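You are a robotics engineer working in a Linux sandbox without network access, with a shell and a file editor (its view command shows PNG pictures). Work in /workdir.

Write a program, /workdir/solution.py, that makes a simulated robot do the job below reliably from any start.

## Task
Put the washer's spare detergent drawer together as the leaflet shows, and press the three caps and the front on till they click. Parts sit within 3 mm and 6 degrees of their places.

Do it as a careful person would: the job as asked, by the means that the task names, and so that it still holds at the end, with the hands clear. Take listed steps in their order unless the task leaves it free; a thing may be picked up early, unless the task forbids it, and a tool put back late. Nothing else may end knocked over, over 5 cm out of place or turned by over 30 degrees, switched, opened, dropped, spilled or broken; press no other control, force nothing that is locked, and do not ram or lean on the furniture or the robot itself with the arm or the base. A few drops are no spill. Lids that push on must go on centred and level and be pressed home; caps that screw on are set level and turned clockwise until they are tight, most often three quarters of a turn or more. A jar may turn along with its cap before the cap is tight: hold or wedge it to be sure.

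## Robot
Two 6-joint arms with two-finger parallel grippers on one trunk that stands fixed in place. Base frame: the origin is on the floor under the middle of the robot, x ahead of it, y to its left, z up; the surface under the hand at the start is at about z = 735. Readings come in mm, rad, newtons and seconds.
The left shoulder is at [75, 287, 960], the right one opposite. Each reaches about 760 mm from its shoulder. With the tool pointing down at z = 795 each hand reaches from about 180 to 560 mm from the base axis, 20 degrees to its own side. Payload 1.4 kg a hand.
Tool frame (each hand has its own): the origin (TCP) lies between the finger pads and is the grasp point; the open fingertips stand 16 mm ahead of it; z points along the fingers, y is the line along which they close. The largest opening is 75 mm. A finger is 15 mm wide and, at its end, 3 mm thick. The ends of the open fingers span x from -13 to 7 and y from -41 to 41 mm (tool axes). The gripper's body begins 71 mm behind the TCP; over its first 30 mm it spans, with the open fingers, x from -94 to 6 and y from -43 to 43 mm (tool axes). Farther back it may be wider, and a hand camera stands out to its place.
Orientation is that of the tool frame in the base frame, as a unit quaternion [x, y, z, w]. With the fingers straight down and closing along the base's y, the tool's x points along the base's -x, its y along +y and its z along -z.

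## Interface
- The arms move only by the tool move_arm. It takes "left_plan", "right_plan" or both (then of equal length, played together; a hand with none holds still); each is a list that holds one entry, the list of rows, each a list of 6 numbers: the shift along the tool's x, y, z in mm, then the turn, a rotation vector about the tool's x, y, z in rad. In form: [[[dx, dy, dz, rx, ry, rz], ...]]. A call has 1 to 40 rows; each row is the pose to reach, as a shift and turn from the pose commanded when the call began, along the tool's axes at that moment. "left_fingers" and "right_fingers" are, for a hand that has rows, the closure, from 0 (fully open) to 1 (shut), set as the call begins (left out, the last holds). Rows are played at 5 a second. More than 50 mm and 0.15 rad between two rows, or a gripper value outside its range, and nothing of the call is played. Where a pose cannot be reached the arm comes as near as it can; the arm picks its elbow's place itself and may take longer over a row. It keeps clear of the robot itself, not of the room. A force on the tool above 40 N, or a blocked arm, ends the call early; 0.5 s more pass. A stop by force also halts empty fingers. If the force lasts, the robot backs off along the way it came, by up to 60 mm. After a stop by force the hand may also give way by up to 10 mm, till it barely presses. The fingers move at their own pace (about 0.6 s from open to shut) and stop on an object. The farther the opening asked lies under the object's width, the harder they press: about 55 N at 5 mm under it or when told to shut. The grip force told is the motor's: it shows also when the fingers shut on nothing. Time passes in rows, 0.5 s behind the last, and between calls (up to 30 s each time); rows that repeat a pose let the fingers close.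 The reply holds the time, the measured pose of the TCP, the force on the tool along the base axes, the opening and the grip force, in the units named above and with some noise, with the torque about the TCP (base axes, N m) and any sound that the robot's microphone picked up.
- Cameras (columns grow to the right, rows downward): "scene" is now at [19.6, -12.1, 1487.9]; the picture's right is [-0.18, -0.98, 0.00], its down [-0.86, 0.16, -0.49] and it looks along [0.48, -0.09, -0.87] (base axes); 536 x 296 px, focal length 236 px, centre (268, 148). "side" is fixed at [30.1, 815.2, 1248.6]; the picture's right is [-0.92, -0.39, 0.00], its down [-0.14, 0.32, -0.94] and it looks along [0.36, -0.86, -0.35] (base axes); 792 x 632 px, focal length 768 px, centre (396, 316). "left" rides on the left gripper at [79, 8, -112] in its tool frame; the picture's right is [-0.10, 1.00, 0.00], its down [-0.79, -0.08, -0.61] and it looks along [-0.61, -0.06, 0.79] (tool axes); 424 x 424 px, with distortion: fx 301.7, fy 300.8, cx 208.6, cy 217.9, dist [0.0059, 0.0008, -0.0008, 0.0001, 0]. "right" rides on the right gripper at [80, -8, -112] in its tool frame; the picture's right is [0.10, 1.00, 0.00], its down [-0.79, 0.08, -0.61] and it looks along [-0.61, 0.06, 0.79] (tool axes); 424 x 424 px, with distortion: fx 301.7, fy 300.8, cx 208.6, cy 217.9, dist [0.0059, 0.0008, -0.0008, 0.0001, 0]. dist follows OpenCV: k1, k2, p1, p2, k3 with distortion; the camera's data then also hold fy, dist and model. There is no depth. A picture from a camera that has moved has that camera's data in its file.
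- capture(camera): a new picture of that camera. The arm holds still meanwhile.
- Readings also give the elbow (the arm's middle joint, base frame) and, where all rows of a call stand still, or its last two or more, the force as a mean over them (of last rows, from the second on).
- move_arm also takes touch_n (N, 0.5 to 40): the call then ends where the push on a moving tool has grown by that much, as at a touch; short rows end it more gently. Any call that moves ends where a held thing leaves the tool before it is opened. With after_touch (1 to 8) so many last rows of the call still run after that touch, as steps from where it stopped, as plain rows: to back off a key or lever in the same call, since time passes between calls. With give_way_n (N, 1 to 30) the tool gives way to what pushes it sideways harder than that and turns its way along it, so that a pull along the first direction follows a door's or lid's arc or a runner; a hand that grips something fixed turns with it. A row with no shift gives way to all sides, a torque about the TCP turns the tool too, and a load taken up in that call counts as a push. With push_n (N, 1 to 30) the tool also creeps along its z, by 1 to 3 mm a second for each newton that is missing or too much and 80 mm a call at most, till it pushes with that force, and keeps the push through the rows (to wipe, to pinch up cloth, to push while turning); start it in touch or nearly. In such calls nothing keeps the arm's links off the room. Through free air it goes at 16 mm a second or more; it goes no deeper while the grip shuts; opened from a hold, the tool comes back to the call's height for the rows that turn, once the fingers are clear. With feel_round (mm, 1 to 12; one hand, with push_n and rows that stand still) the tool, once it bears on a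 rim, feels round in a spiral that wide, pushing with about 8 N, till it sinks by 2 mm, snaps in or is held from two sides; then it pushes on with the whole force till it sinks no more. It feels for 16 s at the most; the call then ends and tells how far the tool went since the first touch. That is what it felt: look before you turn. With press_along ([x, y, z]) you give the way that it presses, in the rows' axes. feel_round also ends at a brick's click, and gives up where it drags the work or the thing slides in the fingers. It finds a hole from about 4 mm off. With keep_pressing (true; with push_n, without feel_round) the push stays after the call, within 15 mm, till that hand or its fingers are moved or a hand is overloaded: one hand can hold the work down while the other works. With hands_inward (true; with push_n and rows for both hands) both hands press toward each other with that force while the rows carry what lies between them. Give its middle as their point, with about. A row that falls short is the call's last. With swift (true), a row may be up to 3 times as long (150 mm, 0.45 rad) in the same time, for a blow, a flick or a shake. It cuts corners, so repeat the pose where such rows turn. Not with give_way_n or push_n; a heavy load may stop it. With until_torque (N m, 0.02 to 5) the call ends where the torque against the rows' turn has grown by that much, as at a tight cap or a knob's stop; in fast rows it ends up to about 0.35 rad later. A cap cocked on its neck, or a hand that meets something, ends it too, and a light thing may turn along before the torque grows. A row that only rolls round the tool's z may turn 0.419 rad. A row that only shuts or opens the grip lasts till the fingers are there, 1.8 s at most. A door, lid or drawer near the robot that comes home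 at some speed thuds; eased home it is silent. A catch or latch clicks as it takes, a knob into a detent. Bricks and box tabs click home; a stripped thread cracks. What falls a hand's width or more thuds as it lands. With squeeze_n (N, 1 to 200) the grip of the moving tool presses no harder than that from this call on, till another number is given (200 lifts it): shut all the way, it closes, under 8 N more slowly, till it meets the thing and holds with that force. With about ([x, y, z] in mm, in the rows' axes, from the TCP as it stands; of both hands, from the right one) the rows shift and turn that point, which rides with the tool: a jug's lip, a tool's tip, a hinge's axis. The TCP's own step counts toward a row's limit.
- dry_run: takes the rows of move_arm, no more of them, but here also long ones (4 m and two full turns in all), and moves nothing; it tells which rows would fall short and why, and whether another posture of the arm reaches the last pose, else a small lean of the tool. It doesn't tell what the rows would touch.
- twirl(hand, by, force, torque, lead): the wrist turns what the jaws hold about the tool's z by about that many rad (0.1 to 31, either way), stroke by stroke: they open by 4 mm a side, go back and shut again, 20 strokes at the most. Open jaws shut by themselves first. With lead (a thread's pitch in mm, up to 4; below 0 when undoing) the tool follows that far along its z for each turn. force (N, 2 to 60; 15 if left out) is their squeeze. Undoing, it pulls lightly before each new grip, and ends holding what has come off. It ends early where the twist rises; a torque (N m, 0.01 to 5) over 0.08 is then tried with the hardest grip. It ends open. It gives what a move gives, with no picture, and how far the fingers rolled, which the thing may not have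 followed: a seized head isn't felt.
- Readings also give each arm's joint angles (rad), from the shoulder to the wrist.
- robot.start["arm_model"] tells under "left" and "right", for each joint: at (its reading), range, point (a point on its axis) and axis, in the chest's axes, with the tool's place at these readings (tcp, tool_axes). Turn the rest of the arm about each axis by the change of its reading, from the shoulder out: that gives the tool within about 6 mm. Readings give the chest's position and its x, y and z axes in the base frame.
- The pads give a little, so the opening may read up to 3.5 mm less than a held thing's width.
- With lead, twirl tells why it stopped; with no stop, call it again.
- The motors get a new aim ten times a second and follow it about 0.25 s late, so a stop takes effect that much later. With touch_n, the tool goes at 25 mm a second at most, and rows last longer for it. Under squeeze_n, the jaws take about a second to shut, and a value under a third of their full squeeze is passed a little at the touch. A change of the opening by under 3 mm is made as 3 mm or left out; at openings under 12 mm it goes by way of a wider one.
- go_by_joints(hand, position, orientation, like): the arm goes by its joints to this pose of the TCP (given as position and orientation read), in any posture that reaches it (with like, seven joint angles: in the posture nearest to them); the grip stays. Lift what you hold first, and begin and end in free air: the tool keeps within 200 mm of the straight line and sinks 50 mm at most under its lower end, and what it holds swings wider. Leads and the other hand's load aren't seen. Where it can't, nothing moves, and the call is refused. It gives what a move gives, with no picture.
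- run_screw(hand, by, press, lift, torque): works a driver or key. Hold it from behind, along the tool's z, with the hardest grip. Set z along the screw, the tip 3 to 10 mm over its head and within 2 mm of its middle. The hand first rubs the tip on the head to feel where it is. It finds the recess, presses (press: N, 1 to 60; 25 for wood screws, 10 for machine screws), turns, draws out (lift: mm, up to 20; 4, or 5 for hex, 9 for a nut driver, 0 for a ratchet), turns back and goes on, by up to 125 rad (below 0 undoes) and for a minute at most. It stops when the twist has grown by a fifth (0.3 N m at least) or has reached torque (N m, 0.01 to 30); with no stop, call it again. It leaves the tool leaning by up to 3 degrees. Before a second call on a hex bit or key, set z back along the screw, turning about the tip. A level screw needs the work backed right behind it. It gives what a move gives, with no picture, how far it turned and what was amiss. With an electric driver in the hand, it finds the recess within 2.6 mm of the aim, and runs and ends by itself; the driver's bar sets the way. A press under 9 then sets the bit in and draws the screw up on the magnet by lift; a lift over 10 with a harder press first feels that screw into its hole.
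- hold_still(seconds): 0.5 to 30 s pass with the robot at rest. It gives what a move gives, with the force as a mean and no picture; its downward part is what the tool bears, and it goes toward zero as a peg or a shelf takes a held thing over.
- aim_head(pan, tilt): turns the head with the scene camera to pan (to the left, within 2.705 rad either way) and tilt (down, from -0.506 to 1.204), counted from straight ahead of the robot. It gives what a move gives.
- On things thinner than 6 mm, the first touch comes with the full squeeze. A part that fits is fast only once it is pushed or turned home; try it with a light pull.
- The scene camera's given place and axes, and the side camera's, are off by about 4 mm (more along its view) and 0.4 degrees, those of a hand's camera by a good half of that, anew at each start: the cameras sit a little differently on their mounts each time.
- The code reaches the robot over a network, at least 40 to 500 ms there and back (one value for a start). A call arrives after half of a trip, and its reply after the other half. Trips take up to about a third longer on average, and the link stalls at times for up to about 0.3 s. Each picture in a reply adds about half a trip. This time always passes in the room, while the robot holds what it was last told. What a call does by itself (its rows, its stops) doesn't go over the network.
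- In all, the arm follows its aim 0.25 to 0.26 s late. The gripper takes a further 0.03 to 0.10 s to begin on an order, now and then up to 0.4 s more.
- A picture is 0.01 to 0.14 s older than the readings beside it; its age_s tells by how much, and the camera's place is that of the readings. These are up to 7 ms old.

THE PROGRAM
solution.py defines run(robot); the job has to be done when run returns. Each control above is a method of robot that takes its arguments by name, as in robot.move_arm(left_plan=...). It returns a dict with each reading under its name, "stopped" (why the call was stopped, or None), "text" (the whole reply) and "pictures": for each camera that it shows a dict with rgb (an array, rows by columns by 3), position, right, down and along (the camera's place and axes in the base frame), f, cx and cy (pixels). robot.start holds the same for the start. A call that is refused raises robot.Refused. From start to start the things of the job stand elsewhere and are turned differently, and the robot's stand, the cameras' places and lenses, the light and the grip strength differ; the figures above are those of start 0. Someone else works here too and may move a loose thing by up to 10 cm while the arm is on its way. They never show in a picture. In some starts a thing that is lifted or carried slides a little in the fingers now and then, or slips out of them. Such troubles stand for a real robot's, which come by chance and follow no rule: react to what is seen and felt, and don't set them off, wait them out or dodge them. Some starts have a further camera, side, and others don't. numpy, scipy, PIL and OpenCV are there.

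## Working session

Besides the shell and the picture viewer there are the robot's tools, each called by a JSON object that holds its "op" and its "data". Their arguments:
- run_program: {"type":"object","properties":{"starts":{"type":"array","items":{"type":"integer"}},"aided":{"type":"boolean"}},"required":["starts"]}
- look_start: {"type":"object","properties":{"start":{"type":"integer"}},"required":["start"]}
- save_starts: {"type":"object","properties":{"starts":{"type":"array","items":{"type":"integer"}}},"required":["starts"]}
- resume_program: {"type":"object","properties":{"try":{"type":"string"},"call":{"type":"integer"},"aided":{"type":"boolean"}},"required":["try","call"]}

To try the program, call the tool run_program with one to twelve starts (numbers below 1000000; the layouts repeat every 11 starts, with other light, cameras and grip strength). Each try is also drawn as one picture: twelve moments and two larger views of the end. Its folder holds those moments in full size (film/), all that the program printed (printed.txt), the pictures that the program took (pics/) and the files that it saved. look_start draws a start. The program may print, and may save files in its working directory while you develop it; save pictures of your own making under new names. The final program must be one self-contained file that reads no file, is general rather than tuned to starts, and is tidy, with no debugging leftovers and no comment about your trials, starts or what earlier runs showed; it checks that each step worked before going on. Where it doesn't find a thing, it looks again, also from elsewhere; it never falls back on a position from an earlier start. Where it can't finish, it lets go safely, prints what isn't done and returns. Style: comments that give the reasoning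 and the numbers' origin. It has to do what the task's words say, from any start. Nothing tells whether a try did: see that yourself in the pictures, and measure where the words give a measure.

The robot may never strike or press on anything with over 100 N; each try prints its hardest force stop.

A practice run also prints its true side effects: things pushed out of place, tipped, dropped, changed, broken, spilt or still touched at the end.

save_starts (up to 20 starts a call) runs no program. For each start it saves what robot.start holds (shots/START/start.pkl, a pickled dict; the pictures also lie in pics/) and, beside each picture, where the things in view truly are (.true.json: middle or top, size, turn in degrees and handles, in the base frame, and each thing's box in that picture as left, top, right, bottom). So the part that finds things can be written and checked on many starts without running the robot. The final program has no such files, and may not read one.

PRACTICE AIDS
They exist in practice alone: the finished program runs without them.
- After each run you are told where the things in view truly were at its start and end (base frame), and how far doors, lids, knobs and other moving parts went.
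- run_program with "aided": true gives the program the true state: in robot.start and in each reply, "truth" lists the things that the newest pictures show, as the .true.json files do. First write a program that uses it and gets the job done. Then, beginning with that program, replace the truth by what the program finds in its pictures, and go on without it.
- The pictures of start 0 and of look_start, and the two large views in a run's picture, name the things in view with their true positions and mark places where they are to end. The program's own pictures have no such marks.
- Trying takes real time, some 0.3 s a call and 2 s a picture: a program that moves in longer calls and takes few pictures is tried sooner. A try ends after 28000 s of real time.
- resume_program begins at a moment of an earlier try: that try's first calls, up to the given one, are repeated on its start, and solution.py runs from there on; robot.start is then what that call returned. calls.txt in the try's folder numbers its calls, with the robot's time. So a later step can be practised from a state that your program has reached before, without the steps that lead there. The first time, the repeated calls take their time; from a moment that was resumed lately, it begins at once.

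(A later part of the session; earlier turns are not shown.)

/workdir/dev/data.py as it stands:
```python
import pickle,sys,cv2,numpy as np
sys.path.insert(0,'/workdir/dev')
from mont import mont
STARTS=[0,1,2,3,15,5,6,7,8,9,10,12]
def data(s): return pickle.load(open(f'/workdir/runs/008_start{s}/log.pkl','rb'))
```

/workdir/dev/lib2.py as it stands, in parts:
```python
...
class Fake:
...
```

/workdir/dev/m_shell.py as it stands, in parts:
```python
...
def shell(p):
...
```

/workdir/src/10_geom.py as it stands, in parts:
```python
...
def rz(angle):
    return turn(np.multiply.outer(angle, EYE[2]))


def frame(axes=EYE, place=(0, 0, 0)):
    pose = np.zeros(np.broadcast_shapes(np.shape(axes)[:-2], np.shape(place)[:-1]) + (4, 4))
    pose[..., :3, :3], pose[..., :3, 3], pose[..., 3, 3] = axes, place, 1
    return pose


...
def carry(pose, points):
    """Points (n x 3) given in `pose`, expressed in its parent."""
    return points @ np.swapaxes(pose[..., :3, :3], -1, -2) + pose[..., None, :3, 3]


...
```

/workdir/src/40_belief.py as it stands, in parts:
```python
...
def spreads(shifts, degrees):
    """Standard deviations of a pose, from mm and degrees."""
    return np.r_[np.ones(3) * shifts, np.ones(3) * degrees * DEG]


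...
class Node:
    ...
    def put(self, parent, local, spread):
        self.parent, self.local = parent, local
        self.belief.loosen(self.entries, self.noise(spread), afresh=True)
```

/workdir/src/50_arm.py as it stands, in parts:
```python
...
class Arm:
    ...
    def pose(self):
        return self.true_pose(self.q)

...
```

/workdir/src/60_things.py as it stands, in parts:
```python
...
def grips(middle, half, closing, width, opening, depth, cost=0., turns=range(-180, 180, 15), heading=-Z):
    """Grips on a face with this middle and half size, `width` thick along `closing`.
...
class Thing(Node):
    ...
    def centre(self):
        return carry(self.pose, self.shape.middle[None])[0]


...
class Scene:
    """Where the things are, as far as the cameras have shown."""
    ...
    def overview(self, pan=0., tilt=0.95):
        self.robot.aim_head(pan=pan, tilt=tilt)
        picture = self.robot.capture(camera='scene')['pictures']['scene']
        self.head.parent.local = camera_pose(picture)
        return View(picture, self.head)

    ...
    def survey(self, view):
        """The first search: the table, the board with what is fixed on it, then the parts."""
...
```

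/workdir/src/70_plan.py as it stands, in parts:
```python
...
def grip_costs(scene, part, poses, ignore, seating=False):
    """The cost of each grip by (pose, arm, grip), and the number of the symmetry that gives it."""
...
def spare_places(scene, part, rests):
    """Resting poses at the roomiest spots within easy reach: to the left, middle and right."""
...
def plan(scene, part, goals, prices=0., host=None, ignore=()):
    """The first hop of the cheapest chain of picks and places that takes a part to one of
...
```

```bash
            if np.abs(offset[:2]).max() < play and offset[2] < 8:
                arm.descend(offset[2] + 9)
                LOG('   went', (part.offset() - (x, 0, entry, 0, 0, 0)).round(2))  # DEV
                if part.offset()[2] < entry - 4.5:
                    return
                part.loosen(2 * SLIGHT)
        raise Trouble(f'the {part.name} won\'t go in')

    def hang_front(self, arm):
        """The plate goes down 19.5 mm beside the end wall before the tongue meets it. Leaning the
        plate on the wall (5 mm of command give about 1 N) then lines up the slot."""
        front = arm.held
        self.thread(arm, 2.5, front.entry + 19.5, 1.3)
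        for _ in range(5):
            arm.line(self.seat_tool(front, 0.5, front.entry + 7), 8)
            arm.line(self.seat_tool(front, -4, front.entry + 4), 4)
            self.watch(arm)
            LOG('   leaning', front.offset().round(2))  # DEV
            arm.line(self.seat_tool(front, -5, front.entry - 10), 3)
            LOG('   went', front.offset().round(2))  # DEV
            if front.offset()[2] < front.entry - 4.5:
                return
        raise Trouble('the front won\'t go over the wall')

    def fit_in(self, hop):
        """Puts the held part into its seat, which leaves it under 1 mm of play a side."""
        scene, arm, part = self.scene, hop.arm, hop.arm.held
        seat = part.host.pose @ part.seat
        part.attach(arm, min(part.symmetries, key=lambda turned: norm(hop.end @ turned - seat)))
        arm.snapped = False
        if part is scene.front:
            self.hang_front(arm)
        else:
            self.thread(arm, 0, part.entry, 0.75)
        # The fingers on an insert end 2 mm lower than the shell's rim will be.
        self.lower(arm, self.seat_tool(part, 0, 4 if part in scene.inserts else -1))
        LOG('   lowered', part.offset().round(2))  # DEV
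        self.release(arm, arm.width + 12, part.host)
        self.check_seat(arm, part)

    def check_seat(self, arm, part):
        """Looks how a part sits after it has been let go or pressed, which may shift the shell."""
        part.snaps &= not arm.snapped
        part.loosen(spreads((0.7, 0.7, 2), 1.5))
        self.scene.shell.loosen(spreads((1.5, 1.5, 0), (0, 0, 0.7)))
        if not self.look(arm, self.scene.shell, part.host, part):
            self.find(part)
        LOG('   rests', part.offset().round(2), part.snaps)  # DEV

    def press_home(self, part):
        """Presses on a part's crown with the shut fingertips."""
        def crown():
            return carry(part.pose, part.crown[None])[0]

        ways = vantages(self.scene, crown(), FINGER[0, 0] + 25, 0, (0,))
        if not ways:
            raise Trouble(f'the {part.name} can\'t be reached from above')
        # The tips are 12 mm wide along the tool's x; that goes across a divider's thin edge.
        _, arm, q = min(ways, key=lambda way: way[0] + norm(way[2] - way[1].q) + 10 * (
            part in self.scene.dividers) * abs(way[1].forward(way[2])[:3, 0] @ part.pose[:3, 1]))
        self.travel(arm, q, 0)
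        for _ in range(2):
            if not self.look(arm, self.scene.shell, part.host, part):
                raise Trouble(f'the {part.name} is not to be seen')
            touch = frame(arm.true_pose(q)[:3, :3], crown() + Z * FINGER[0, 0])
            arm.settle(shift(z=4) @ touch, Z * FINGER[0, 0], 1.2)
        arm.descend(arm.pose[2, 3] - touch[2, 3] + 3)
        way = part.offset()[2]
        arm.snapped = False
        try:
            arm.press(touch, np.inf if part.snaps else way - 1.5, STRONGEST)
        except Trouble as trouble:      # a hard landing halts the arm; the look tells what came of it
            print(trouble)
        part.local = part.local @ shift(z=np.clip(arm.pose[2, 3] - touch[2, 3], -max(way, 0), 0))
        arm.line(shift(z=HOVER) @ arm.pose)
        self.check_seat(arm, part)

    def home(self, part):
        """The task allows 3 mm and 6 degrees; a seated part is seen well within 2 mm of height."""
        offset = part.offset()
        return part.entered and not part.snaps and offset[2] < 2 and norm(offset[3:5]) < 6

    def install(self, part):
        LOG('PART', part.name)  # DEV
        if not part.entered:
            self.fit_in(self.convey(part, lambda: self.seat_plan(part)))
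        for _ in range(2):
            if part.entered and not self.home(part):
                self.press_home(part)
        part.done = self.home(part)
        if not part.done:
            raise Trouble(f'the {part.name} isn\'t home')

    # Putting things right

    def recover(self):
        """Frees the hands: a part that is still held goes back to where it came from."""
        for arm in self.arms:
            part = arm.held
            if part and arm.holding:
                try:
                    arm.line(shift(z=HOVER) @ arm.pose)
                    self.set_down(arm, self.origin)
                except Trouble as trouble:
                    print(trouble)
            if arm.held:
                self.release(arm, arm.width + 12)
                part.known = part.sharp = False
                self.find(part)

    def work(self):
        scene = self.scene
        self.begin()
        for step in [scene.shell], scene.dividers, scene.inserts, scene.caps, [scene.front]:
            setbacks = dict.fromkeys(step, 0)
            while left := [part for part in step if not part.done and setbacks[part] < 5]:
                part = left[0]
                try:
                    self.recover()
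                    self.review()
                    if part is scene.shell:
                        self.bring_shell()
                    else:
                        part = min(left, key=lambda p: (setbacks[p], not p.entered, self.seat_plan(p).cost))
                        self.install(part)
                except Blocked as blocked:
                    LOG('BLOCKED', blocked)  # DEV
                    try:
                        self.make_way(blocked.part)
                    except Trouble as trouble:
                        print(trouble)
                except Trouble as trouble:
                    print(trouble)
                    LOG('TROUBLE', trouble)  # DEV
                setbacks[part] += 1
            if not all(part.done for part in step):
                break
        try:
            self.recover()
        except Trouble as trouble:
            print(trouble)
        for arm in self.arms:
            self.park(arm)
        missing = [part.name for part in scene.parts if not part.done]
        print('Not done: ' + ', '.join(missing) if missing else 'The drawer is put together.')


def run(robot):
    Job(robot).work()
E
python3 - <<'E'
def sub(f,a,b,n=1):
    s=open(f).read(); assert s.count(a)>=1,(f,a); open(f,'w').write(s.replace(a,b,n))
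sub('/workdir/src/50_arm.py','def finger_solids','''class Blocked(Trouble):
    """No grip on a part leads anywhere."""

    def __init__(self, part):
        super().__init__(f'the {part.name} can\\'t be gripped')
        self.part = part


def finger_solids''')
sub('/workdir/dev/header.py','class Recorder:','''def SNAP(sc, arm, things):
    if not DEV.save: return
    M = sc.belief.members; nodes = M + [sc.head.parent]
    ix = lambda n: None if n is None else [m is n for m in M].index(True)
    st = []
    for m in M:
        d = {k: v for k, v in vars(m).items() if k in ('local', 'known', 'sharp', 'done', 'snaps', 'error', 'heading', 'trim', 'held_width', 'failures')}
        if isinstance(m, Arm): d['reply'] = {k: v for k, v in m.reply.items() if k not in ('pictures', 'truth', 'text')}; d['held'] = ix(m.held)
        else: d['parent'] = ix(m.parent)
        st.append(d)
    with open('snap.pkl', 'ab') as f: pickle.dump((DEV.calls, arm.side, [ix(t) for t in things], st, sc.belief.covariance, sc.top.astype(np.float16), sc.room.astype(np.float16), sc.site), f)
class Recorder:''')
sub('/workdir/dev/header.py',"'right joints'))]","'right joints')) and 'stops so' not in l]")
sub('/workdir/dev/lib2.py','LOG=REPLY=','SNAP=LOG=REPLY=')
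sub('/workdir/dev/t_plan.py',"shift(122.55,0,0.5)","p.seat")
E
export OMP_NUM_THREADS=1; python3 dev/build.py; cd dev; (python3 t_plan.py 0 > o0.txt 2>&1 &) ; python3 t_plan.py 1 > o1.txt 2>&1; sleep 15; cat o0.txt o1.txt | grep -E "FAIL|Err|;.*;.*;|File" | cut -c1-170; grep -c . o0.txt o1.txt; python3 - <<'E'
import sys; sys.path.insert(0,'/workdir/dev')
from rec import *
for tag in ('9:4',):
  for i,(n,a,r) in enumerate(records(tag)):
    if r.get('heard'): print(i,repr(r['heard']))
    if 'reach' in r.get('text',''): print(i,[l for l in r['text'].split('\n') if 'reach' in l], r['stopped'])
E
```

```text
1870 lines
    front r c57 w53 l45>45 @324,-470 0.3s ; r c37 w27 l15>15 @303,-486 0.2s ; r c22 w27 l45>45 @296,-460 0.2s ; r c2 w27 l0>0 0.1s
    green cap l cinf w24 l139>135 0.1s ; FAIL!!!!
    front r c60 w53 l18>15 @362,-386 0.3s ; r c44 w53 l45>45 @364,-410 0.3s ; r c23 w27 l45>45 @336,-400 0.3s ; r c3 w27 l0>0 0.1s
o0.txt:72
o1.txt:60
328 'snap'
348 ["right hand out of reach, approached as far as the arm can: row 4 (row 4: the arm would meet the robot's body; short by 3.0 mm and 0.0 rad)"] None
349 ["right hand out of reach, approached as far as the arm can: row 3 (row 3: the arm would meet the robot's body; short by 4.0 mm and 0.0 rad)"] None
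360 ["right hand out of reach, approached as far as the arm can: row 1 (row 1: the arm would meet the robot's body; short by 11.0 mm and 0.035 rad)"] None
361 ["right hand out of reach, approached as far as the arm can: row 1 (row 1: the arm would meet the robot's body; short by 25.0 mm and 0.07 rad)"] None
362 ["right hand out of reach, approached as far as the arm can: row 1 (row 1: the arm would meet the robot's body; short by 33.0 mm and 0.052 rad)"] None
476 'snap'
```

```bash
cd /workdir/dev; grep -B9 FAIL o0.txt | cut -c1-150; python3 - <<'E'
from lib2 import *
r=Fake(6); sc=Scene(r); sc.survey(sc.overview())
for p in sc.parts: print(p.name,p.centre.round(),p.pose[2,:3].round(2), len(p.grips))
E
```

```text
shell [547.   1. 762.] [ 0. -0.  1.] 34
green insert [635. 238. 757.] [-0.16 -0.07  0.98] 112
yellow insert [546. 355. 767.] [-0.03  0.02  1.  ] 112
blue insert [261. 264. 756.] [-0.02 -0.    1.  ] 112
front [ 476. -198.  769.] [0. 0. 1.] 62
green cap [ 533. -332.  765.] [ 0. -0.  1.] 68
yellow cap [ 516. -240.  754.] [ 1.   -0.    0.05] 68
blue cap [512. 232. 755.] [1.   0.   0.09] 68
first divider [ 441. -273.  772.] [0. 0. 1.] 28
second divider [ 442. -333.  772.] [0. 0. 1.] 28
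```

```bash
cd /workdir/dev; grep -h -B9 FAIL o0.txt o1.txt| cut -c1-150; cat o0.txt | head -0; grep -n FAIL o0.txt o1.txt
```

```text
    front r c51 w53 l45>45 @364,-310 0.3s ; r c30 w27 l45>45 @343,-301 0.3s ; r c10 w27 l15>15 0.1s
3 shell [456. -57.] -87 sites 80 [270.   0. 735.] 90 28.5 [] 1.1s
    shell r c4 w3 l0>0 0.2s
      -> [270.   0. 735.] 90
    first divider r c2 w3 l0>0 0.1s
    second divider r c2 w3 l0>0 0.1s
    green insert l c20 w56 l42>45 @340,360 0.5s ; l c2 w56 l0>0 0.2s
    yellow insert l c1 w56 l3>0 0.2s
    blue insert l c16 w56 l27>30 @340,360 0.5s ; l c2 w56 l0>0 0.2s
    green cap l cinf w24 l139>135 0.1s ; FAIL!!!!
o1.txt:21:    green cap l cinf w24 l139>135 0.1s ; FAIL!!!!
```

```bash
cd /workdir/dev; export OMP_NUM_THREADS=1; python3 - <<'E'
from lib2 import *
r=Fake(3); sc=Scene(r); sc.survey(sc.overview())
for p in sc.parts: print(p.name,p.centre.round(),p.pose[2,:3].round(2), len(p.grips))
print([ (t['name'],t['centre'],t['yaw'],t['tilt']) for t in r.tr if 'green siphon' in t['name']])
sc.shell.put(None,frame(rz(np.pi/2),(270,0,735)),spreads(1,1)); sc.site=np.array([270,0.])
for p in sc.dividers+sc.inserts: p.put(sc.shell,p.seat,spreads(1,1))
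p=sc.caps[0]; c=grip_costs(sc,p,p.pose[None],(p,))[0][0]
for s in (0,1):
    for i in np.nonzero(np.isfinite(c[s]))[0]: print(s,i,p.grips[i].width,round(c[s,i],1),p.grips[i].tool[:3,2].round(2))
pl=spare_places(sc,p,p.rests[:2]); print(np.unique((carry(pl,p.shape.middle[None])[:,0,:2]).round(),axis=0))
print(plan(sc,p,(p.host.pose@p.seat)[None],0.,p.host).cost)
E
```

```text
shell [456. -57. 761.] [-0.  0.  1.] 34
green insert [603.  -2. 756.] [0.06 0.05 1.  ] 112
yellow insert [438. 189. 766.] [-0.05 -0.02  1.  ] 112
blue insert [596. 207. 757.] [-0.06 -0.07  1.  ] 112
front [ 468. -267.  769.] [-0. -0.  1.] 62
green cap [ 548. -441.  745.] [ 1.   -0.    0.07] 68
yellow cap [ 528. -338.  765.] [0.01 0.   1.  ] 68
blue cap [499. 245. 765.] [0.   0.01 1.  ] 68
first divider [ 437. -341.  772.] [-0.  0.  1.] 28
second divider [ 440. -401.  772.] [-0.  0.  1.] 28
[('green siphon cap', [541.0, -433.0, 755.0], -177.0, 85)]
[[ 280. -380.]
 [ 300. -460.]
 [ 320.  400.]
 [ 360.  340.]
 [ 440. -140.]
 [ 440.  140.]]
inf
```

{"op": "run_program", "data": {"starts": [0,1,2,3,4,5,6,7,8,9,10], "aided": true}}

```text
start 0: the program ran to its end; ended at 596 s after 259 calls; force stops 0; side effects: none; picture: runs/011_start0/film.png
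truly, at the start (base frame, mm): detergent drawer shell middle [445.0, -33.0, 762.0], turned -81.0 degrees; divider middle [454.0, -320.0, 772.0], turned -81.0 degrees; divider middle [463.0, -380.0, 772.0], turned -81.0 degrees; green insert middle [433.0, 139.0, 767.0], turned -148.0 degrees; yellow insert middle [373.0, 229.0, 767.0], turned -90.0 degrees; blue insert middle [556.0, 261.0, 766.0], turned 158.0 degrees; green siphon cap middle [533.0, -504.0, 745.0], turned -20.0 degrees; yellow siphon cap middle [542.0, -306.0, 765.0], turned -81.0 degrees; blue siphon cap middle [459.0, 267.0, 765.0], turned -81.0 degrees; drawer front middle [511.0, -208.0, 761.0], turned -79.0 degrees; washer drawer parts board middle [476.0, -39.0, 745.0], turned -81.0 degrees
truly, at the end (base frame, mm): detergent drawer shell middle [278.0, -23.0, 753.0], turned 100.0 degrees; divider middle [454.0, -320.0, 772.0], turned -81.0 degrees; divider middle [463.0, -380.0, 772.0], turned -81.0 degrees; green insert middle [433.0, 139.0, 767.0], turned -148.0 degrees; yellow insert middle [373.0, 229.0, 767.0], turned -90.0 degrees; blue insert middle [556.0, 261.0, 766.0], turned 158.0 degrees; green siphon cap middle [533.0, -504.0, 745.0], turned -20.0 degrees; yellow siphon cap middle [543.0, -306.0, 765.0], turned -81.0 degrees; blue siphon cap middle [459.0, 267.0, 765.0], turned -81.0 degrees; drawer front middle [511.0, -208.0, 761.0], turned -70.0 degrees; small folded t-shirt middle [308.0, 777.0, 766.0], turned -89.0 degrees; small folded t-shirt middle [307.0, 780.0, 745.0], turned -91.0 degrees
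the first divider is not to be seen
the second divider doesn't keep still
the second divider doesn't keep still
the first divider is not to be seen
the second divider doesn't keep still
the first divider is not to be seen
the second divider doesn't keep still
the first divider is not to be seen
the second divider doesn't keep still
the first divider is not to be seen
Not done: green insert, yellow insert, blue insert, front, green cap, yellow cap, blue cap, first divider, second divider

start 1: the program ran to its end; ended at 919 s after 430 calls; force stops 0; side effects: none; picture: runs/011_start1/film.png
truly, at the start (base frame, mm): detergent drawer shell middle [515.0, -128.0, 762.0], turned -90.0 degrees; divider middle [480.0, -413.0, 772.0], turned -90.0 degrees; divider middle [480.0, -473.0, 772.0], turned -90.0 degrees; green insert middle [371.0, -233.0, 758.0], turned 152.0 degrees; yellow insert middle [562.0, 63.0, 767.0], turned -32.0 degrees; blue insert middle [659.0, 74.0, 767.0], turned 2.0 degrees; green siphon cap middle [585.0, -564.0, 745.0], turned -2.0 degrees; yellow siphon cap middle [570.0, -413.0, 765.0], turned -90.0 degrees; blue siphon cap middle [559.0, 168.0, 755.0], turned 62.0 degrees; drawer front middle [513.0, -350.0, 761.0], turned -82.0 degrees; small orange t-shirt middle [551.0, 418.0, 766.0], its own corners (two of the hem, then the upper outer ends) [[519.0, 407.0, 744.0], [545.0, 400.0, 736.0], [609.0, 332.0, 736.0], [524.0, 518.0, 737.0]], the middle of its top edge [595.0, 435.0, 737.0], 21% lying open; small folded t-shirt middle [358.0, 677.0, 766.0], turned -89.0 degrees; small folded t-shirt middle [357.0, 680.0, 745.0], turned -91.0 degrees
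truly, at the end (base frame, mm): detergent drawer shell middle [289.0, -11.0, 753.0], turned 89.0 degrees; divider middle [319.0, -67.0, 767.0], turned -91.0 degrees; divider middle [481.0, -470.0, 778.0], turned -90.0 degrees; green insert middle [371.0, -233.0, 758.0], turned 152.0 degrees; yellow insert middle [562.0, 63.0, 767.0], turned -32.0 degrees; blue insert middle [659.0, 74.0, 767.0], turned 2.0 degrees; green siphon cap middle [366.0, -363.0, 745.0], turned 98.0 degrees; yellow siphon cap middle [306.0, -439.0, 756.0], turned 173.0 degrees; blue siphon cap middle [560.0, 168.0, 755.0], turned 14.0 degrees; drawer front middle [271.0, -324.0, 752.0], turned 180.0 degrees; small folded t-shirt middle [358.0, 677.0, 766.0], turned -89.0 degrees; small folded t-shirt middle [357.0, 680.0, 745.0], turned -91.0 degrees
the first divider isn't home
the second divider won't go in
the first divider isn't home
the first divider isn't home
the right arm halted: stopped in row 7 (right hand): the held thing left the tool; the commanded pose is now the measured one
the first divider isn't home
the first divider isn't home
Not done: green insert, yellow insert, blue insert, front, green cap, yellow cap, blue cap, first divider, second divider

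start 2: the program ran to its end; ended at 435 s after 181 calls; force stops 0; side effects: none; picture: runs/011_start2/film.png
truly, at the start (base frame, mm): detergent drawer shell middle [442.0, 236.0, 762.0], turned -12.0 degrees; divider middle [477.0, -36.0, 772.0], turned -90.0 degrees; divider middle [477.0, -96.0, 772.0], turned -90.0 degrees; green insert middle [485.0, 441.0, 767.0], turned 19.0 degrees; yellow insert middle [433.0, 593.0, 767.0], turned -122.0 degrees; blue insert middle [667.0, 374.0, 765.0], turned -19.0 degrees; green siphon cap middle [552.0, -201.0, 745.0], turned -65.0 degrees; yellow siphon cap middle [567.0, -35.0, 765.0], turned -90.0 degrees; blue siphon cap middle [568.0, 545.0, 765.0], turned -90.0 degrees; drawer front middle [514.0, 39.0, 761.0], turned -128.0 degrees
truly, at the end (base frame, mm): detergent drawer shell middle [318.0, 9.0, 753.0], turned 90.0 degrees; divider middle [477.0, -36.0, 772.0], turned -90.0 degrees; divider middle [476.0, -95.0, 778.0], turned -90.0 degrees; green insert middle [485.0, 441.0, 767.0], turned 19.0 degrees; yellow insert middle [433.0, 593.0, 767.0], turned -122.0 degrees; blue insert middle [667.0, 374.0, 765.0], turned -18.0 degrees; green siphon cap middle [552.0, -201.0, 745.0], turned -65.0 degrees; yellow siphon cap middle [567.0, -35.0, 765.0], turned -90.0 degrees; blue siphon cap middle [568.0, 545.0, 765.0], turned -90.0 degrees; drawer front middle [558.0, 115.0, 761.0], turned -98.0 degrees
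the second divider doesn't lie in the fingers as it should
the first divider is not to be seen
the first divider is not to be seen
the second divider is not to be seen
the first divider is not to be seen
the second divider is not to be seen
the first divider is not to be seen
the second divider is not to be seen
the first divider is not to be seen
the second divider is not to be seen
Not done: green insert, yellow insert, blue insert, front, green cap, yellow cap, blue cap, first divider, second divider

start 3: the program ran to its end; ended at 664 s after 298 calls; force stops 1, the hardest at 40 N; side effects: none; picture: runs/011_start3/film.png
truly, at the start (base frame, mm): detergent drawer shell middle [453.0, -54.0, 762.0], turned -86.0 degrees; divider middle [437.0, -341.0, 772.0], turned -86.0 degrees; divider middle [441.0, -400.0, 772.0], turned -86.0 degrees; green insert middle [591.0, 0.0, 767.0], turned 137.0 degrees; yellow insert middle [433.0, 187.0, 767.0], turned 9.0 degrees; blue insert middle [582.0, 206.0, 767.0], turned -144.0 degrees; green siphon cap middle [541.0, -433.0, 755.0], turned -177.0 degrees; yellow siphon cap middle [527.0, -335.0, 765.0], turned -86.0 degrees; blue siphon cap middle [494.0, 244.0, 765.0], turned -86.0 degrees; drawer front middle [467.0, -263.0, 770.0], turned -86.0 degrees; washer drawer parts board middle [484.0, -62.0, 745.0], turned -86.0 degrees
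truly, at the end (base frame, mm): detergent drawer shell middle [281.0, -2.0, 753.0], turned 90.0 degrees; divider middle [357.0, -164.0, 742.0], turned 4.0 degrees; divider middle [442.0, -403.0, 778.0], turned -86.0 degrees; green insert middle [591.0, 0.0, 767.0], turned 137.0 degrees; yellow insert middle [433.0, 187.0, 767.0], turned 9.0 degrees; blue insert middle [582.0, 206.0, 767.0], turned -144.0 degrees; green siphon cap middle [541.0, -430.0, 755.0], turned 112.0 degrees; yellow siphon cap middle [527.0, -335.0, 765.0], turned -86.0 degrees; blue siphon cap middle [494.0, 244.0, 765.0], turned -86.0 degrees; drawer front middle [467.0, -263.0, 770.0], turned -86.0 degrees; small folded t-shirt middle [308.0, 777.0, 766.0], turned -89.0 degrees; small folded t-shirt middle [307.0, 780.0, 745.0], turned -91.0 degrees
the first divider won't go in
the second divider won't go in
the right arm halted: stopped in row 8 (right hand): the force on the tool passed its limit at 40 N (the readings are from after the stop); the commanded pose is now the measured one
the right arm halted: out of reach
the first divider is not to be seen
the first divider is not to be seen
the second divider is not to be seen
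the first divider is not to be seen
the second divider is not to be seen
the first divider is not to be seen
the second divider is not to be seen
Not done: green insert, yellow insert, blue insert, front, green cap, yellow cap, blue cap, first divider, second divider

start 4: the program ran to its end; ended at 364 s after 172 calls; force stops 0; side effects: none; picture: runs/011_start4/film.png
truly, at the start (base frame, mm): detergent drawer shell middle [456.0, -11.0, 762.0], turned -91.0 degrees; divider middle [415.0, -295.0, 772.0], turned -91.0 degrees; divider middle [414.0, -355.0, 772.0], turned -91.0 degrees; green insert middle [381.0, 210.0, 767.0], turned -14.0 degrees; yellow insert middle [454.0, 390.0, 763.0], turned -106.0 degrees; blue insert middle [600.0, -93.0, 767.0], turned 73.0 degrees; green siphon cap middle [486.0, -369.0, 755.0], turned 89.0 degrees; yellow siphon cap middle [505.0, -297.0, 765.0], turned -91.0 degrees; blue siphon cap middle [523.0, 283.0, 765.0], turned -91.0 degrees; drawer front middle [452.0, -221.0, 770.0], turned -91.0 degrees; small orange t-shirt middle [501.0, 568.0, 766.0], its own corners (two of the hem, then the upper outer ends) [[469.0, 557.0, 744.0], [495.0, 550.0, 736.0], [559.0, 482.0, 736.0], [474.0, 668.0, 737.0]], the middle of its top edge [545.0, 585.0, 737.0], 21% lying open; small folded t-shirt middle [308.0, 827.0, 766.0], turned -89.0 degrees; small folded t-shirt middle [307.0, 830.0, 745.0], turned -91.0 degrees
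truly, at the end (base frame, mm): detergent drawer shell middle [280.0, -4.0, 753.0], turned -94.0 degrees; divider middle [245.0, 49.0, 777.0], turned -94.0 degrees; divider middle [251.0, -19.0, 755.0], turned 175.0 degrees; green insert middle [381.0, 210.0, 767.0], turned -14.0 degrees; yellow insert middle [454.0, 390.0, 763.0], turned -106.0 degrees; blue insert middle [600.0, -93.0, 767.0], turned 73.0 degrees; green siphon cap middle [484.0, -369.0, 755.0], turned 160.0 degrees; yellow siphon cap middle [505.0, -297.0, 765.0], turned -91.0 degrees; blue siphon cap middle [523.0, 283.0, 765.0], turned -91.0 degrees; drawer front middle [452.0, -221.0, 770.0], turned -91.0 degrees; small folded t-shirt middle [308.0, 827.0, 766.0], turned -89.0 degrees; small folded t-shirt middle [307.0, 830.0, 745.0], turned -91.0 degrees
the right arm halted: out of reach
the right arm halted: out of reach
the right arm halted: out of reach
the second divider is not to be seen
the second divider is not to be seen
the first divider is not to be seen
the second divider is not to be seen
the first divider is not to be seen
the second divider is not to be seen
the first divider is not to be seen
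the second divider is not to be seen
Not done: green insert, yellow insert, blue insert, front, green cap, yellow cap, blue cap, first divider, second divider

start 5: the program ran to its end; ended at 671 s after 253 calls; force stops 0; side effects: none; picture: runs/011_start5/film.png
truly, at the start (base frame, mm): detergent drawer shell middle [434.0, 243.0, 762.0], turned -37.0 degrees; divider middle [478.0, -25.0, 772.0], turned -90.0 degrees; divider middle [478.0, -85.0, 772.0], turned -90.0 degrees; green insert middle [671.0, 260.0, 765.0], turned -74.0 degrees; yellow insert middle [398.0, 622.0, 763.0], turned -59.0 degrees; blue insert middle [524.0, 441.0, 767.0], turned 125.0 degrees; green siphon cap middle [568.0, -85.0, 765.0], turned -90.0 degrees; yellow siphon cap middle [568.0, -25.0, 765.0], turned -90.0 degrees; blue siphon cap middle [572.0, 533.0, 755.0], turned -170.0 degrees; drawer front middle [509.0, 53.0, 761.0], turned -94.0 degrees; washer drawer parts board middle [543.0, 250.0, 745.0], turned -90.0 degrees
truly, at the end (base frame, mm): detergent drawer shell middle [315.0, 8.0, 753.0], turned 101.0 degrees; divider middle [351.0, -39.0, 790.0], turned -80.0 degrees; divider middle [347.0, 6.0, 740.0], turned -178.0 degrees; green insert middle [671.0, 260.0, 765.0], turned -74.0 degrees; yellow insert middle [398.0, 622.0, 763.0], turned -59.0 degrees; blue insert middle [524.0, 441.0, 767.0], turned 125.0 degrees; green siphon cap middle [568.0, -85.0, 765.0], turned -90.0 degrees; yellow siphon cap middle [568.0, -25.0, 765.0], turned -90.0 degrees; blue siphon cap middle [571.0, 536.0, 755.0], turned 119.0 degrees; drawer front middle [509.0, 53.0, 761.0], turned -58.0 degrees
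the first divider isn't home
the right arm halted: out of reach
the right arm halted: out of reach
the right arm halted: out of reach
the first divider doesn't keep still
the first divider doesn't keep still
the first divider doesn't keep still
Not done: green insert, yellow insert, blue insert, front, green cap, yellow cap, blue cap, first divider, second divider

start 6: the program ran to its end; ended at 349 s after 160 calls; force stops 0; side effects: none; picture: runs/011_start6/film.png
truly, at the start (base frame, mm): detergent drawer shell middle [548.0, 6.0, 762.0], turned 79.0 degrees; divider middle [445.0, -269.0, 772.0], turned -88.0 degrees; divider middle [446.0, -329.0, 772.0], turned -88.0 degrees; green insert middle [627.0, 241.0, 765.0], turned -9.0 degrees; yellow insert middle [542.0, 359.0, 767.0], turned -56.0 degrees; blue insert middle [260.0, 265.0, 758.0], turned 69.0 degrees; green siphon cap middle [536.0, -326.0, 765.0], turned -88.0 degrees; yellow siphon cap middle [518.0, -235.0, 755.0], turned 24.0 degrees; blue siphon cap middle [512.0, 234.0, 755.0], turned -71.0 degrees; drawer front middle [478.0, -193.0, 770.0], turned -88.0 degrees; small orange t-shirt middle [501.0, 568.0, 766.0], its own corners (two of the hem, then the upper outer ends) [[469.0, 557.0, 744.0], [495.0, 550.0, 736.0], [559.0, 482.0, 736.0], [474.0, 668.0, 737.0]], the middle of its top edge [545.0, 585.0, 737.0], 21% lying open; small folded t-shirt middle [308.0, 827.0, 766.0], turned -89.0 degrees; small folded t-shirt middle [307.0, 830.0, 745.0], turned -91.0 degrees
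truly, at the end (base frame, mm): detergent drawer shell middle [283.0, 3.0, 753.0], turned 80.0 degrees; divider middle [448.0, -272.0, 777.0], turned -88.0 degrees; divider middle [312.0, -12.0, 740.0], turned 170.0 degrees; green insert middle [627.0, 241.0, 765.0], turned -9.0 degrees; yellow insert middle [542.0, 359.0, 767.0], turned -56.0 degrees; blue insert middle [260.0, 265.0, 758.0], turned 69.0 degrees; green siphon cap middle [536.0, -326.0, 765.0], turned -88.0 degrees; yellow siphon cap middle [519.0, -237.0, 755.0], turned -46.0 degrees; blue siphon cap middle [514.0, 235.0, 755.0], turned 0.0 degrees; drawer front middle [478.0, -193.0, 770.0], turned -88.0 degrees; small folded t-shirt middle [308.0, 827.0, 766.0], turned -89.0 degrees; small folded t-shirt middle [307.0, 830.0, 745.0], turned -91.0 degrees
the first divider won't go in
the right arm halted: stopped in row 8 (right hand): the held thing left the tool; the commanded pose is now the measured one
the first divider is not to be seen
the first divider is not to be seen
the first divider is not to be seen
the first divider is not to be seen
Not done: green insert, yellow insert, blue insert, front, green cap, yellow cap, blue cap, first divider, second divider

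start 7: the program ran to its end; ended at 412 s after 176 calls; force stops 0; side effects: none; picture: runs/011_start7/film.png
truly, at the start (base frame, mm): detergent drawer shell middle [504.0, 154.0, 762.0], turned -9.0 degrees; divider middle [498.0, -124.0, 772.0], turned -87.0 degrees; divider middle [501.0, -184.0, 772.0], turned -87.0 degrees; green insert middle [636.0, 313.0, 767.0], turned 71.0 degrees; yellow insert middle [461.0, 503.0, 767.0], turned -175.0 degrees; blue insert middle [641.0, 469.0, 767.0], turned 92.0 degrees; green siphon cap middle [590.0, -288.0, 745.0], turned -85.0 degrees; yellow siphon cap middle [588.0, -120.0, 765.0], turned -87.0 degrees; blue siphon cap middle [553.0, 379.0, 755.0], turned 132.0 degrees; drawer front middle [530.0, -47.0, 770.0], turned -87.0 degrees; washer drawer parts board middle [550.0, 154.0, 745.0], turned -87.0 degrees
truly, at the end (base frame, mm): detergent drawer shell middle [316.0, 5.0, 753.0], turned -91.0 degrees; divider middle [349.0, 86.0, 740.0], turned -172.0 degrees; divider middle [286.0, -2.0, 740.0], turned -161.0 degrees; green insert middle [636.0, 313.0, 767.0], turned 71.0 degrees; yellow insert middle [461.0, 503.0, 767.0], turned -175.0 degrees; blue insert middle [641.0, 469.0, 767.0], turned 92.0 degrees; green siphon cap middle [590.0, -288.0, 745.0], turned -85.0 degrees; yellow siphon cap middle [588.0, -120.0, 765.0], turned -87.0 degrees; blue siphon cap middle [551.0, 377.0, 755.0], turned -157.0 degrees; drawer front middle [530.0, -47.0, 770.0], turned -87.0 degrees
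the right arm halted: out of reach
the right arm halted: out of reach
the right arm halted: out of reach
the right arm halted: out of reach
the right arm halted: out of reach
the right arm halted: out of reach
Not done: green insert, yellow insert, blue insert, front, green cap, yellow cap, blue cap, first divider, second divider

start 8: the program ran to its end; ended at 523 s after 187 calls; force stops 0; side effects: none; picture: runs/011_start8/film.png
truly, at the start (base frame, mm): detergent drawer shell middle [588.0, 43.0, 762.0], turned 74.0 degrees; divider middle [487.0, -229.0, 772.0], turned -92.0 degrees; divider middle [485.0, -289.0, 772.0], turned -92.0 degrees; green insert middle [370.0, 200.0, 758.0], turned -175.0 degrees; yellow insert middle [324.0, 374.0, 758.0], turned -162.0 degrees; blue insert middle [521.0, 442.0, 764.0], turned -82.0 degrees; green siphon cap middle [573.0, -359.0, 745.0], turned -168.0 degrees; yellow siphon cap middle [577.0, -231.0, 765.0], turned -92.0 degrees; blue siphon cap middle [596.0, 293.0, 755.0], turned 90.0 degrees; drawer front middle [524.0, -155.0, 770.0], turned -92.0 degrees; washer drawer parts board middle [560.0, 44.0, 745.0], turned -92.0 degrees
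truly, at the end (base frame, mm): detergent drawer shell middle [307.0, -21.0, 753.0], turned 80.0 degrees; divider middle [328.0, -89.0, 750.0], turned -10.0 degrees; divider middle [334.0, -39.0, 740.0], turned -11.0 degrees; green insert middle [370.0, 200.0, 758.0], turned -175.0 degrees; yellow insert middle [324.0, 374.0, 758.0], turned -162.0 degrees; blue insert middle [521.0, 442.0, 764.0], turned -82.0 degrees; green siphon cap middle [573.0, -359.0, 745.0], turned -168.0 degrees; yellow siphon cap middle [577.0, -231.0, 765.0], turned -92.0 degrees; blue siphon cap middle [593.0, 293.0, 755.0], turned 160.0 degrees; drawer front middle [524.0, -155.0, 770.0], turned -92.0 degrees
the first divider or its seat is not to be seen
the right arm halted: out of reach
the right arm halted: out of reach
the right arm halted: out of reach
the right arm halted: out of reach
the right arm halted: out of reach
the second divider is not to be seen
the second divider is not to be seen
the second divider is not to be seen
the first divider is not to be seen
the second divider is not to be seen
the first divider is not to be seen
Not done: green insert, yellow insert, blue insert, front, green cap, yellow cap, blue cap, first divider, second divider

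start 9: the program ran to its end; ended at 553 s after 199 calls; force stops 0; side effects: dd divider0 is still touched; picture: runs/011_start9/film.png
truly, at the start (base frame, mm): detergent drawer shell middle [578.0, 38.0, 762.0], turned 5.0 degrees; divider middle [478.0, -225.0, 772.0], turned -90.0 degrees; divider middle [478.0, -285.0, 772.0], turned -90.0 degrees; green insert middle [393.0, 144.0, 763.0], turned 19.0 degrees; yellow insert middle [342.0, 412.0, 758.0], turned -122.0 degrees; blue insert middle [261.0, 156.0, 758.0], turned -48.0 degrees; green siphon cap middle [578.0, -298.0, 755.0], turned 24.0 degrees; yellow siphon cap middle [568.0, -225.0, 765.0], turned -90.0 degrees; blue siphon cap middle [591.0, 315.0, 754.0], turned 60.0 degrees; drawer front middle [543.0, -125.0, 761.0], turned -36.0 degrees; washer drawer parts board middle [543.0, 50.0, 745.0], turned -90.0 degrees
truly, at the end (base frame, mm): detergent drawer shell middle [306.0, -38.0, 753.0], turned -92.0 degrees; divider middle [182.0, 25.0, 766.0], turned -88.0 degrees; divider middle [276.0, -65.0, 783.0], turned -90.0 degrees; green insert middle [393.0, 144.0, 763.0], turned 19.0 degrees; yellow insert middle [342.0, 412.0, 758.0], turned -122.0 degrees; blue insert middle [261.0, 156.0, 758.0], turned -48.0 degrees; green siphon cap middle [578.0, -300.0, 755.0], turned -55.0 degrees; yellow siphon cap middle [568.0, -225.0, 765.0], turned -90.0 degrees; blue siphon cap middle [591.0, 315.0, 755.0], turned 60.0 degrees; drawer front middle [543.0, -125.0, 761.0], turned -41.0 degrees
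the first divider or its seat is not to be seen
the right arm halted: out of reach
the right arm halted: out of reach
the second divider isn't home
the second divider doesn't lie in the fingers as it should
the first divider is not to be seen
the second divider is not to be seen
the first divider is not to be seen
the second divider is not to be seen
the first divider is not to be seen
the second divider is not to be seen
Not done: green insert, yellow insert, blue insert, front, green cap, yellow cap, blue cap, first divider, second divider

start 10: the program ran to its end; ended at 264 s after 117 calls; force stops 0; side effects: none; picture: runs/011_start10/film.png
truly, at the start (base frame, mm): detergent drawer shell middle [588.0, 40.0, 762.0], turned 3.0 degrees; divider middle [470.0, -214.0, 772.0], turned -93.0 degrees; divider middle [466.0, -274.0, 772.0], turned -93.0 degrees; green insert middle [511.0, 259.0, 767.0], turned 2.0 degrees; yellow insert middle [552.0, 431.0, 767.0], turned 178.0 degrees; blue insert middle [668.0, 239.0, 767.0], turned -76.0 degrees; green siphon cap middle [545.0, -304.0, 755.0], turned 88.0 degrees; yellow siphon cap middle [559.0, -219.0, 765.0], turned -93.0 degrees; blue siphon cap middle [590.0, 271.0, 755.0], turned -29.0 degrees; drawer front middle [498.0, -141.0, 761.0], turned -68.0 degrees; washer drawer parts board middle [550.0, 57.0, 745.0], turned -93.0 degrees
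truly, at the end (base frame, mm): detergent drawer shell middle [317.0, -1.0, 753.0], turned -90.0 degrees; divider middle [284.0, 47.0, 778.0], turned -90.0 degrees; divider middle [287.0, -31.0, 767.0], turned -90.0 degrees; green insert middle [511.0, 259.0, 767.0], turned 2.0 degrees; yellow insert middle [552.0, 431.0, 767.0], turned 178.0 degrees; blue insert middle [668.0, 239.0, 767.0], turned -76.0 degrees; green siphon cap middle [547.0, -304.0, 755.0], turned 17.0 degrees; yellow siphon cap middle [559.0, -219.0, 765.0], turned -93.0 degrees; blue siphon cap middle [591.0, 274.0, 755.0], turned 42.0 degrees; drawer front middle [498.0, -141.0, 761.0], turned -74.0 degrees
the right arm halted: stopped in row 6 (right hand): the held thing left the tool; the commanded pose is now the measured one
the first divider is not to be seen
the first divider is not to be seen
the first divider is not to be seen
the first divider is not to be seen
Not done: green insert, yellow insert, blue insert, front, green cap, yellow cap, blue cap, first divider
```

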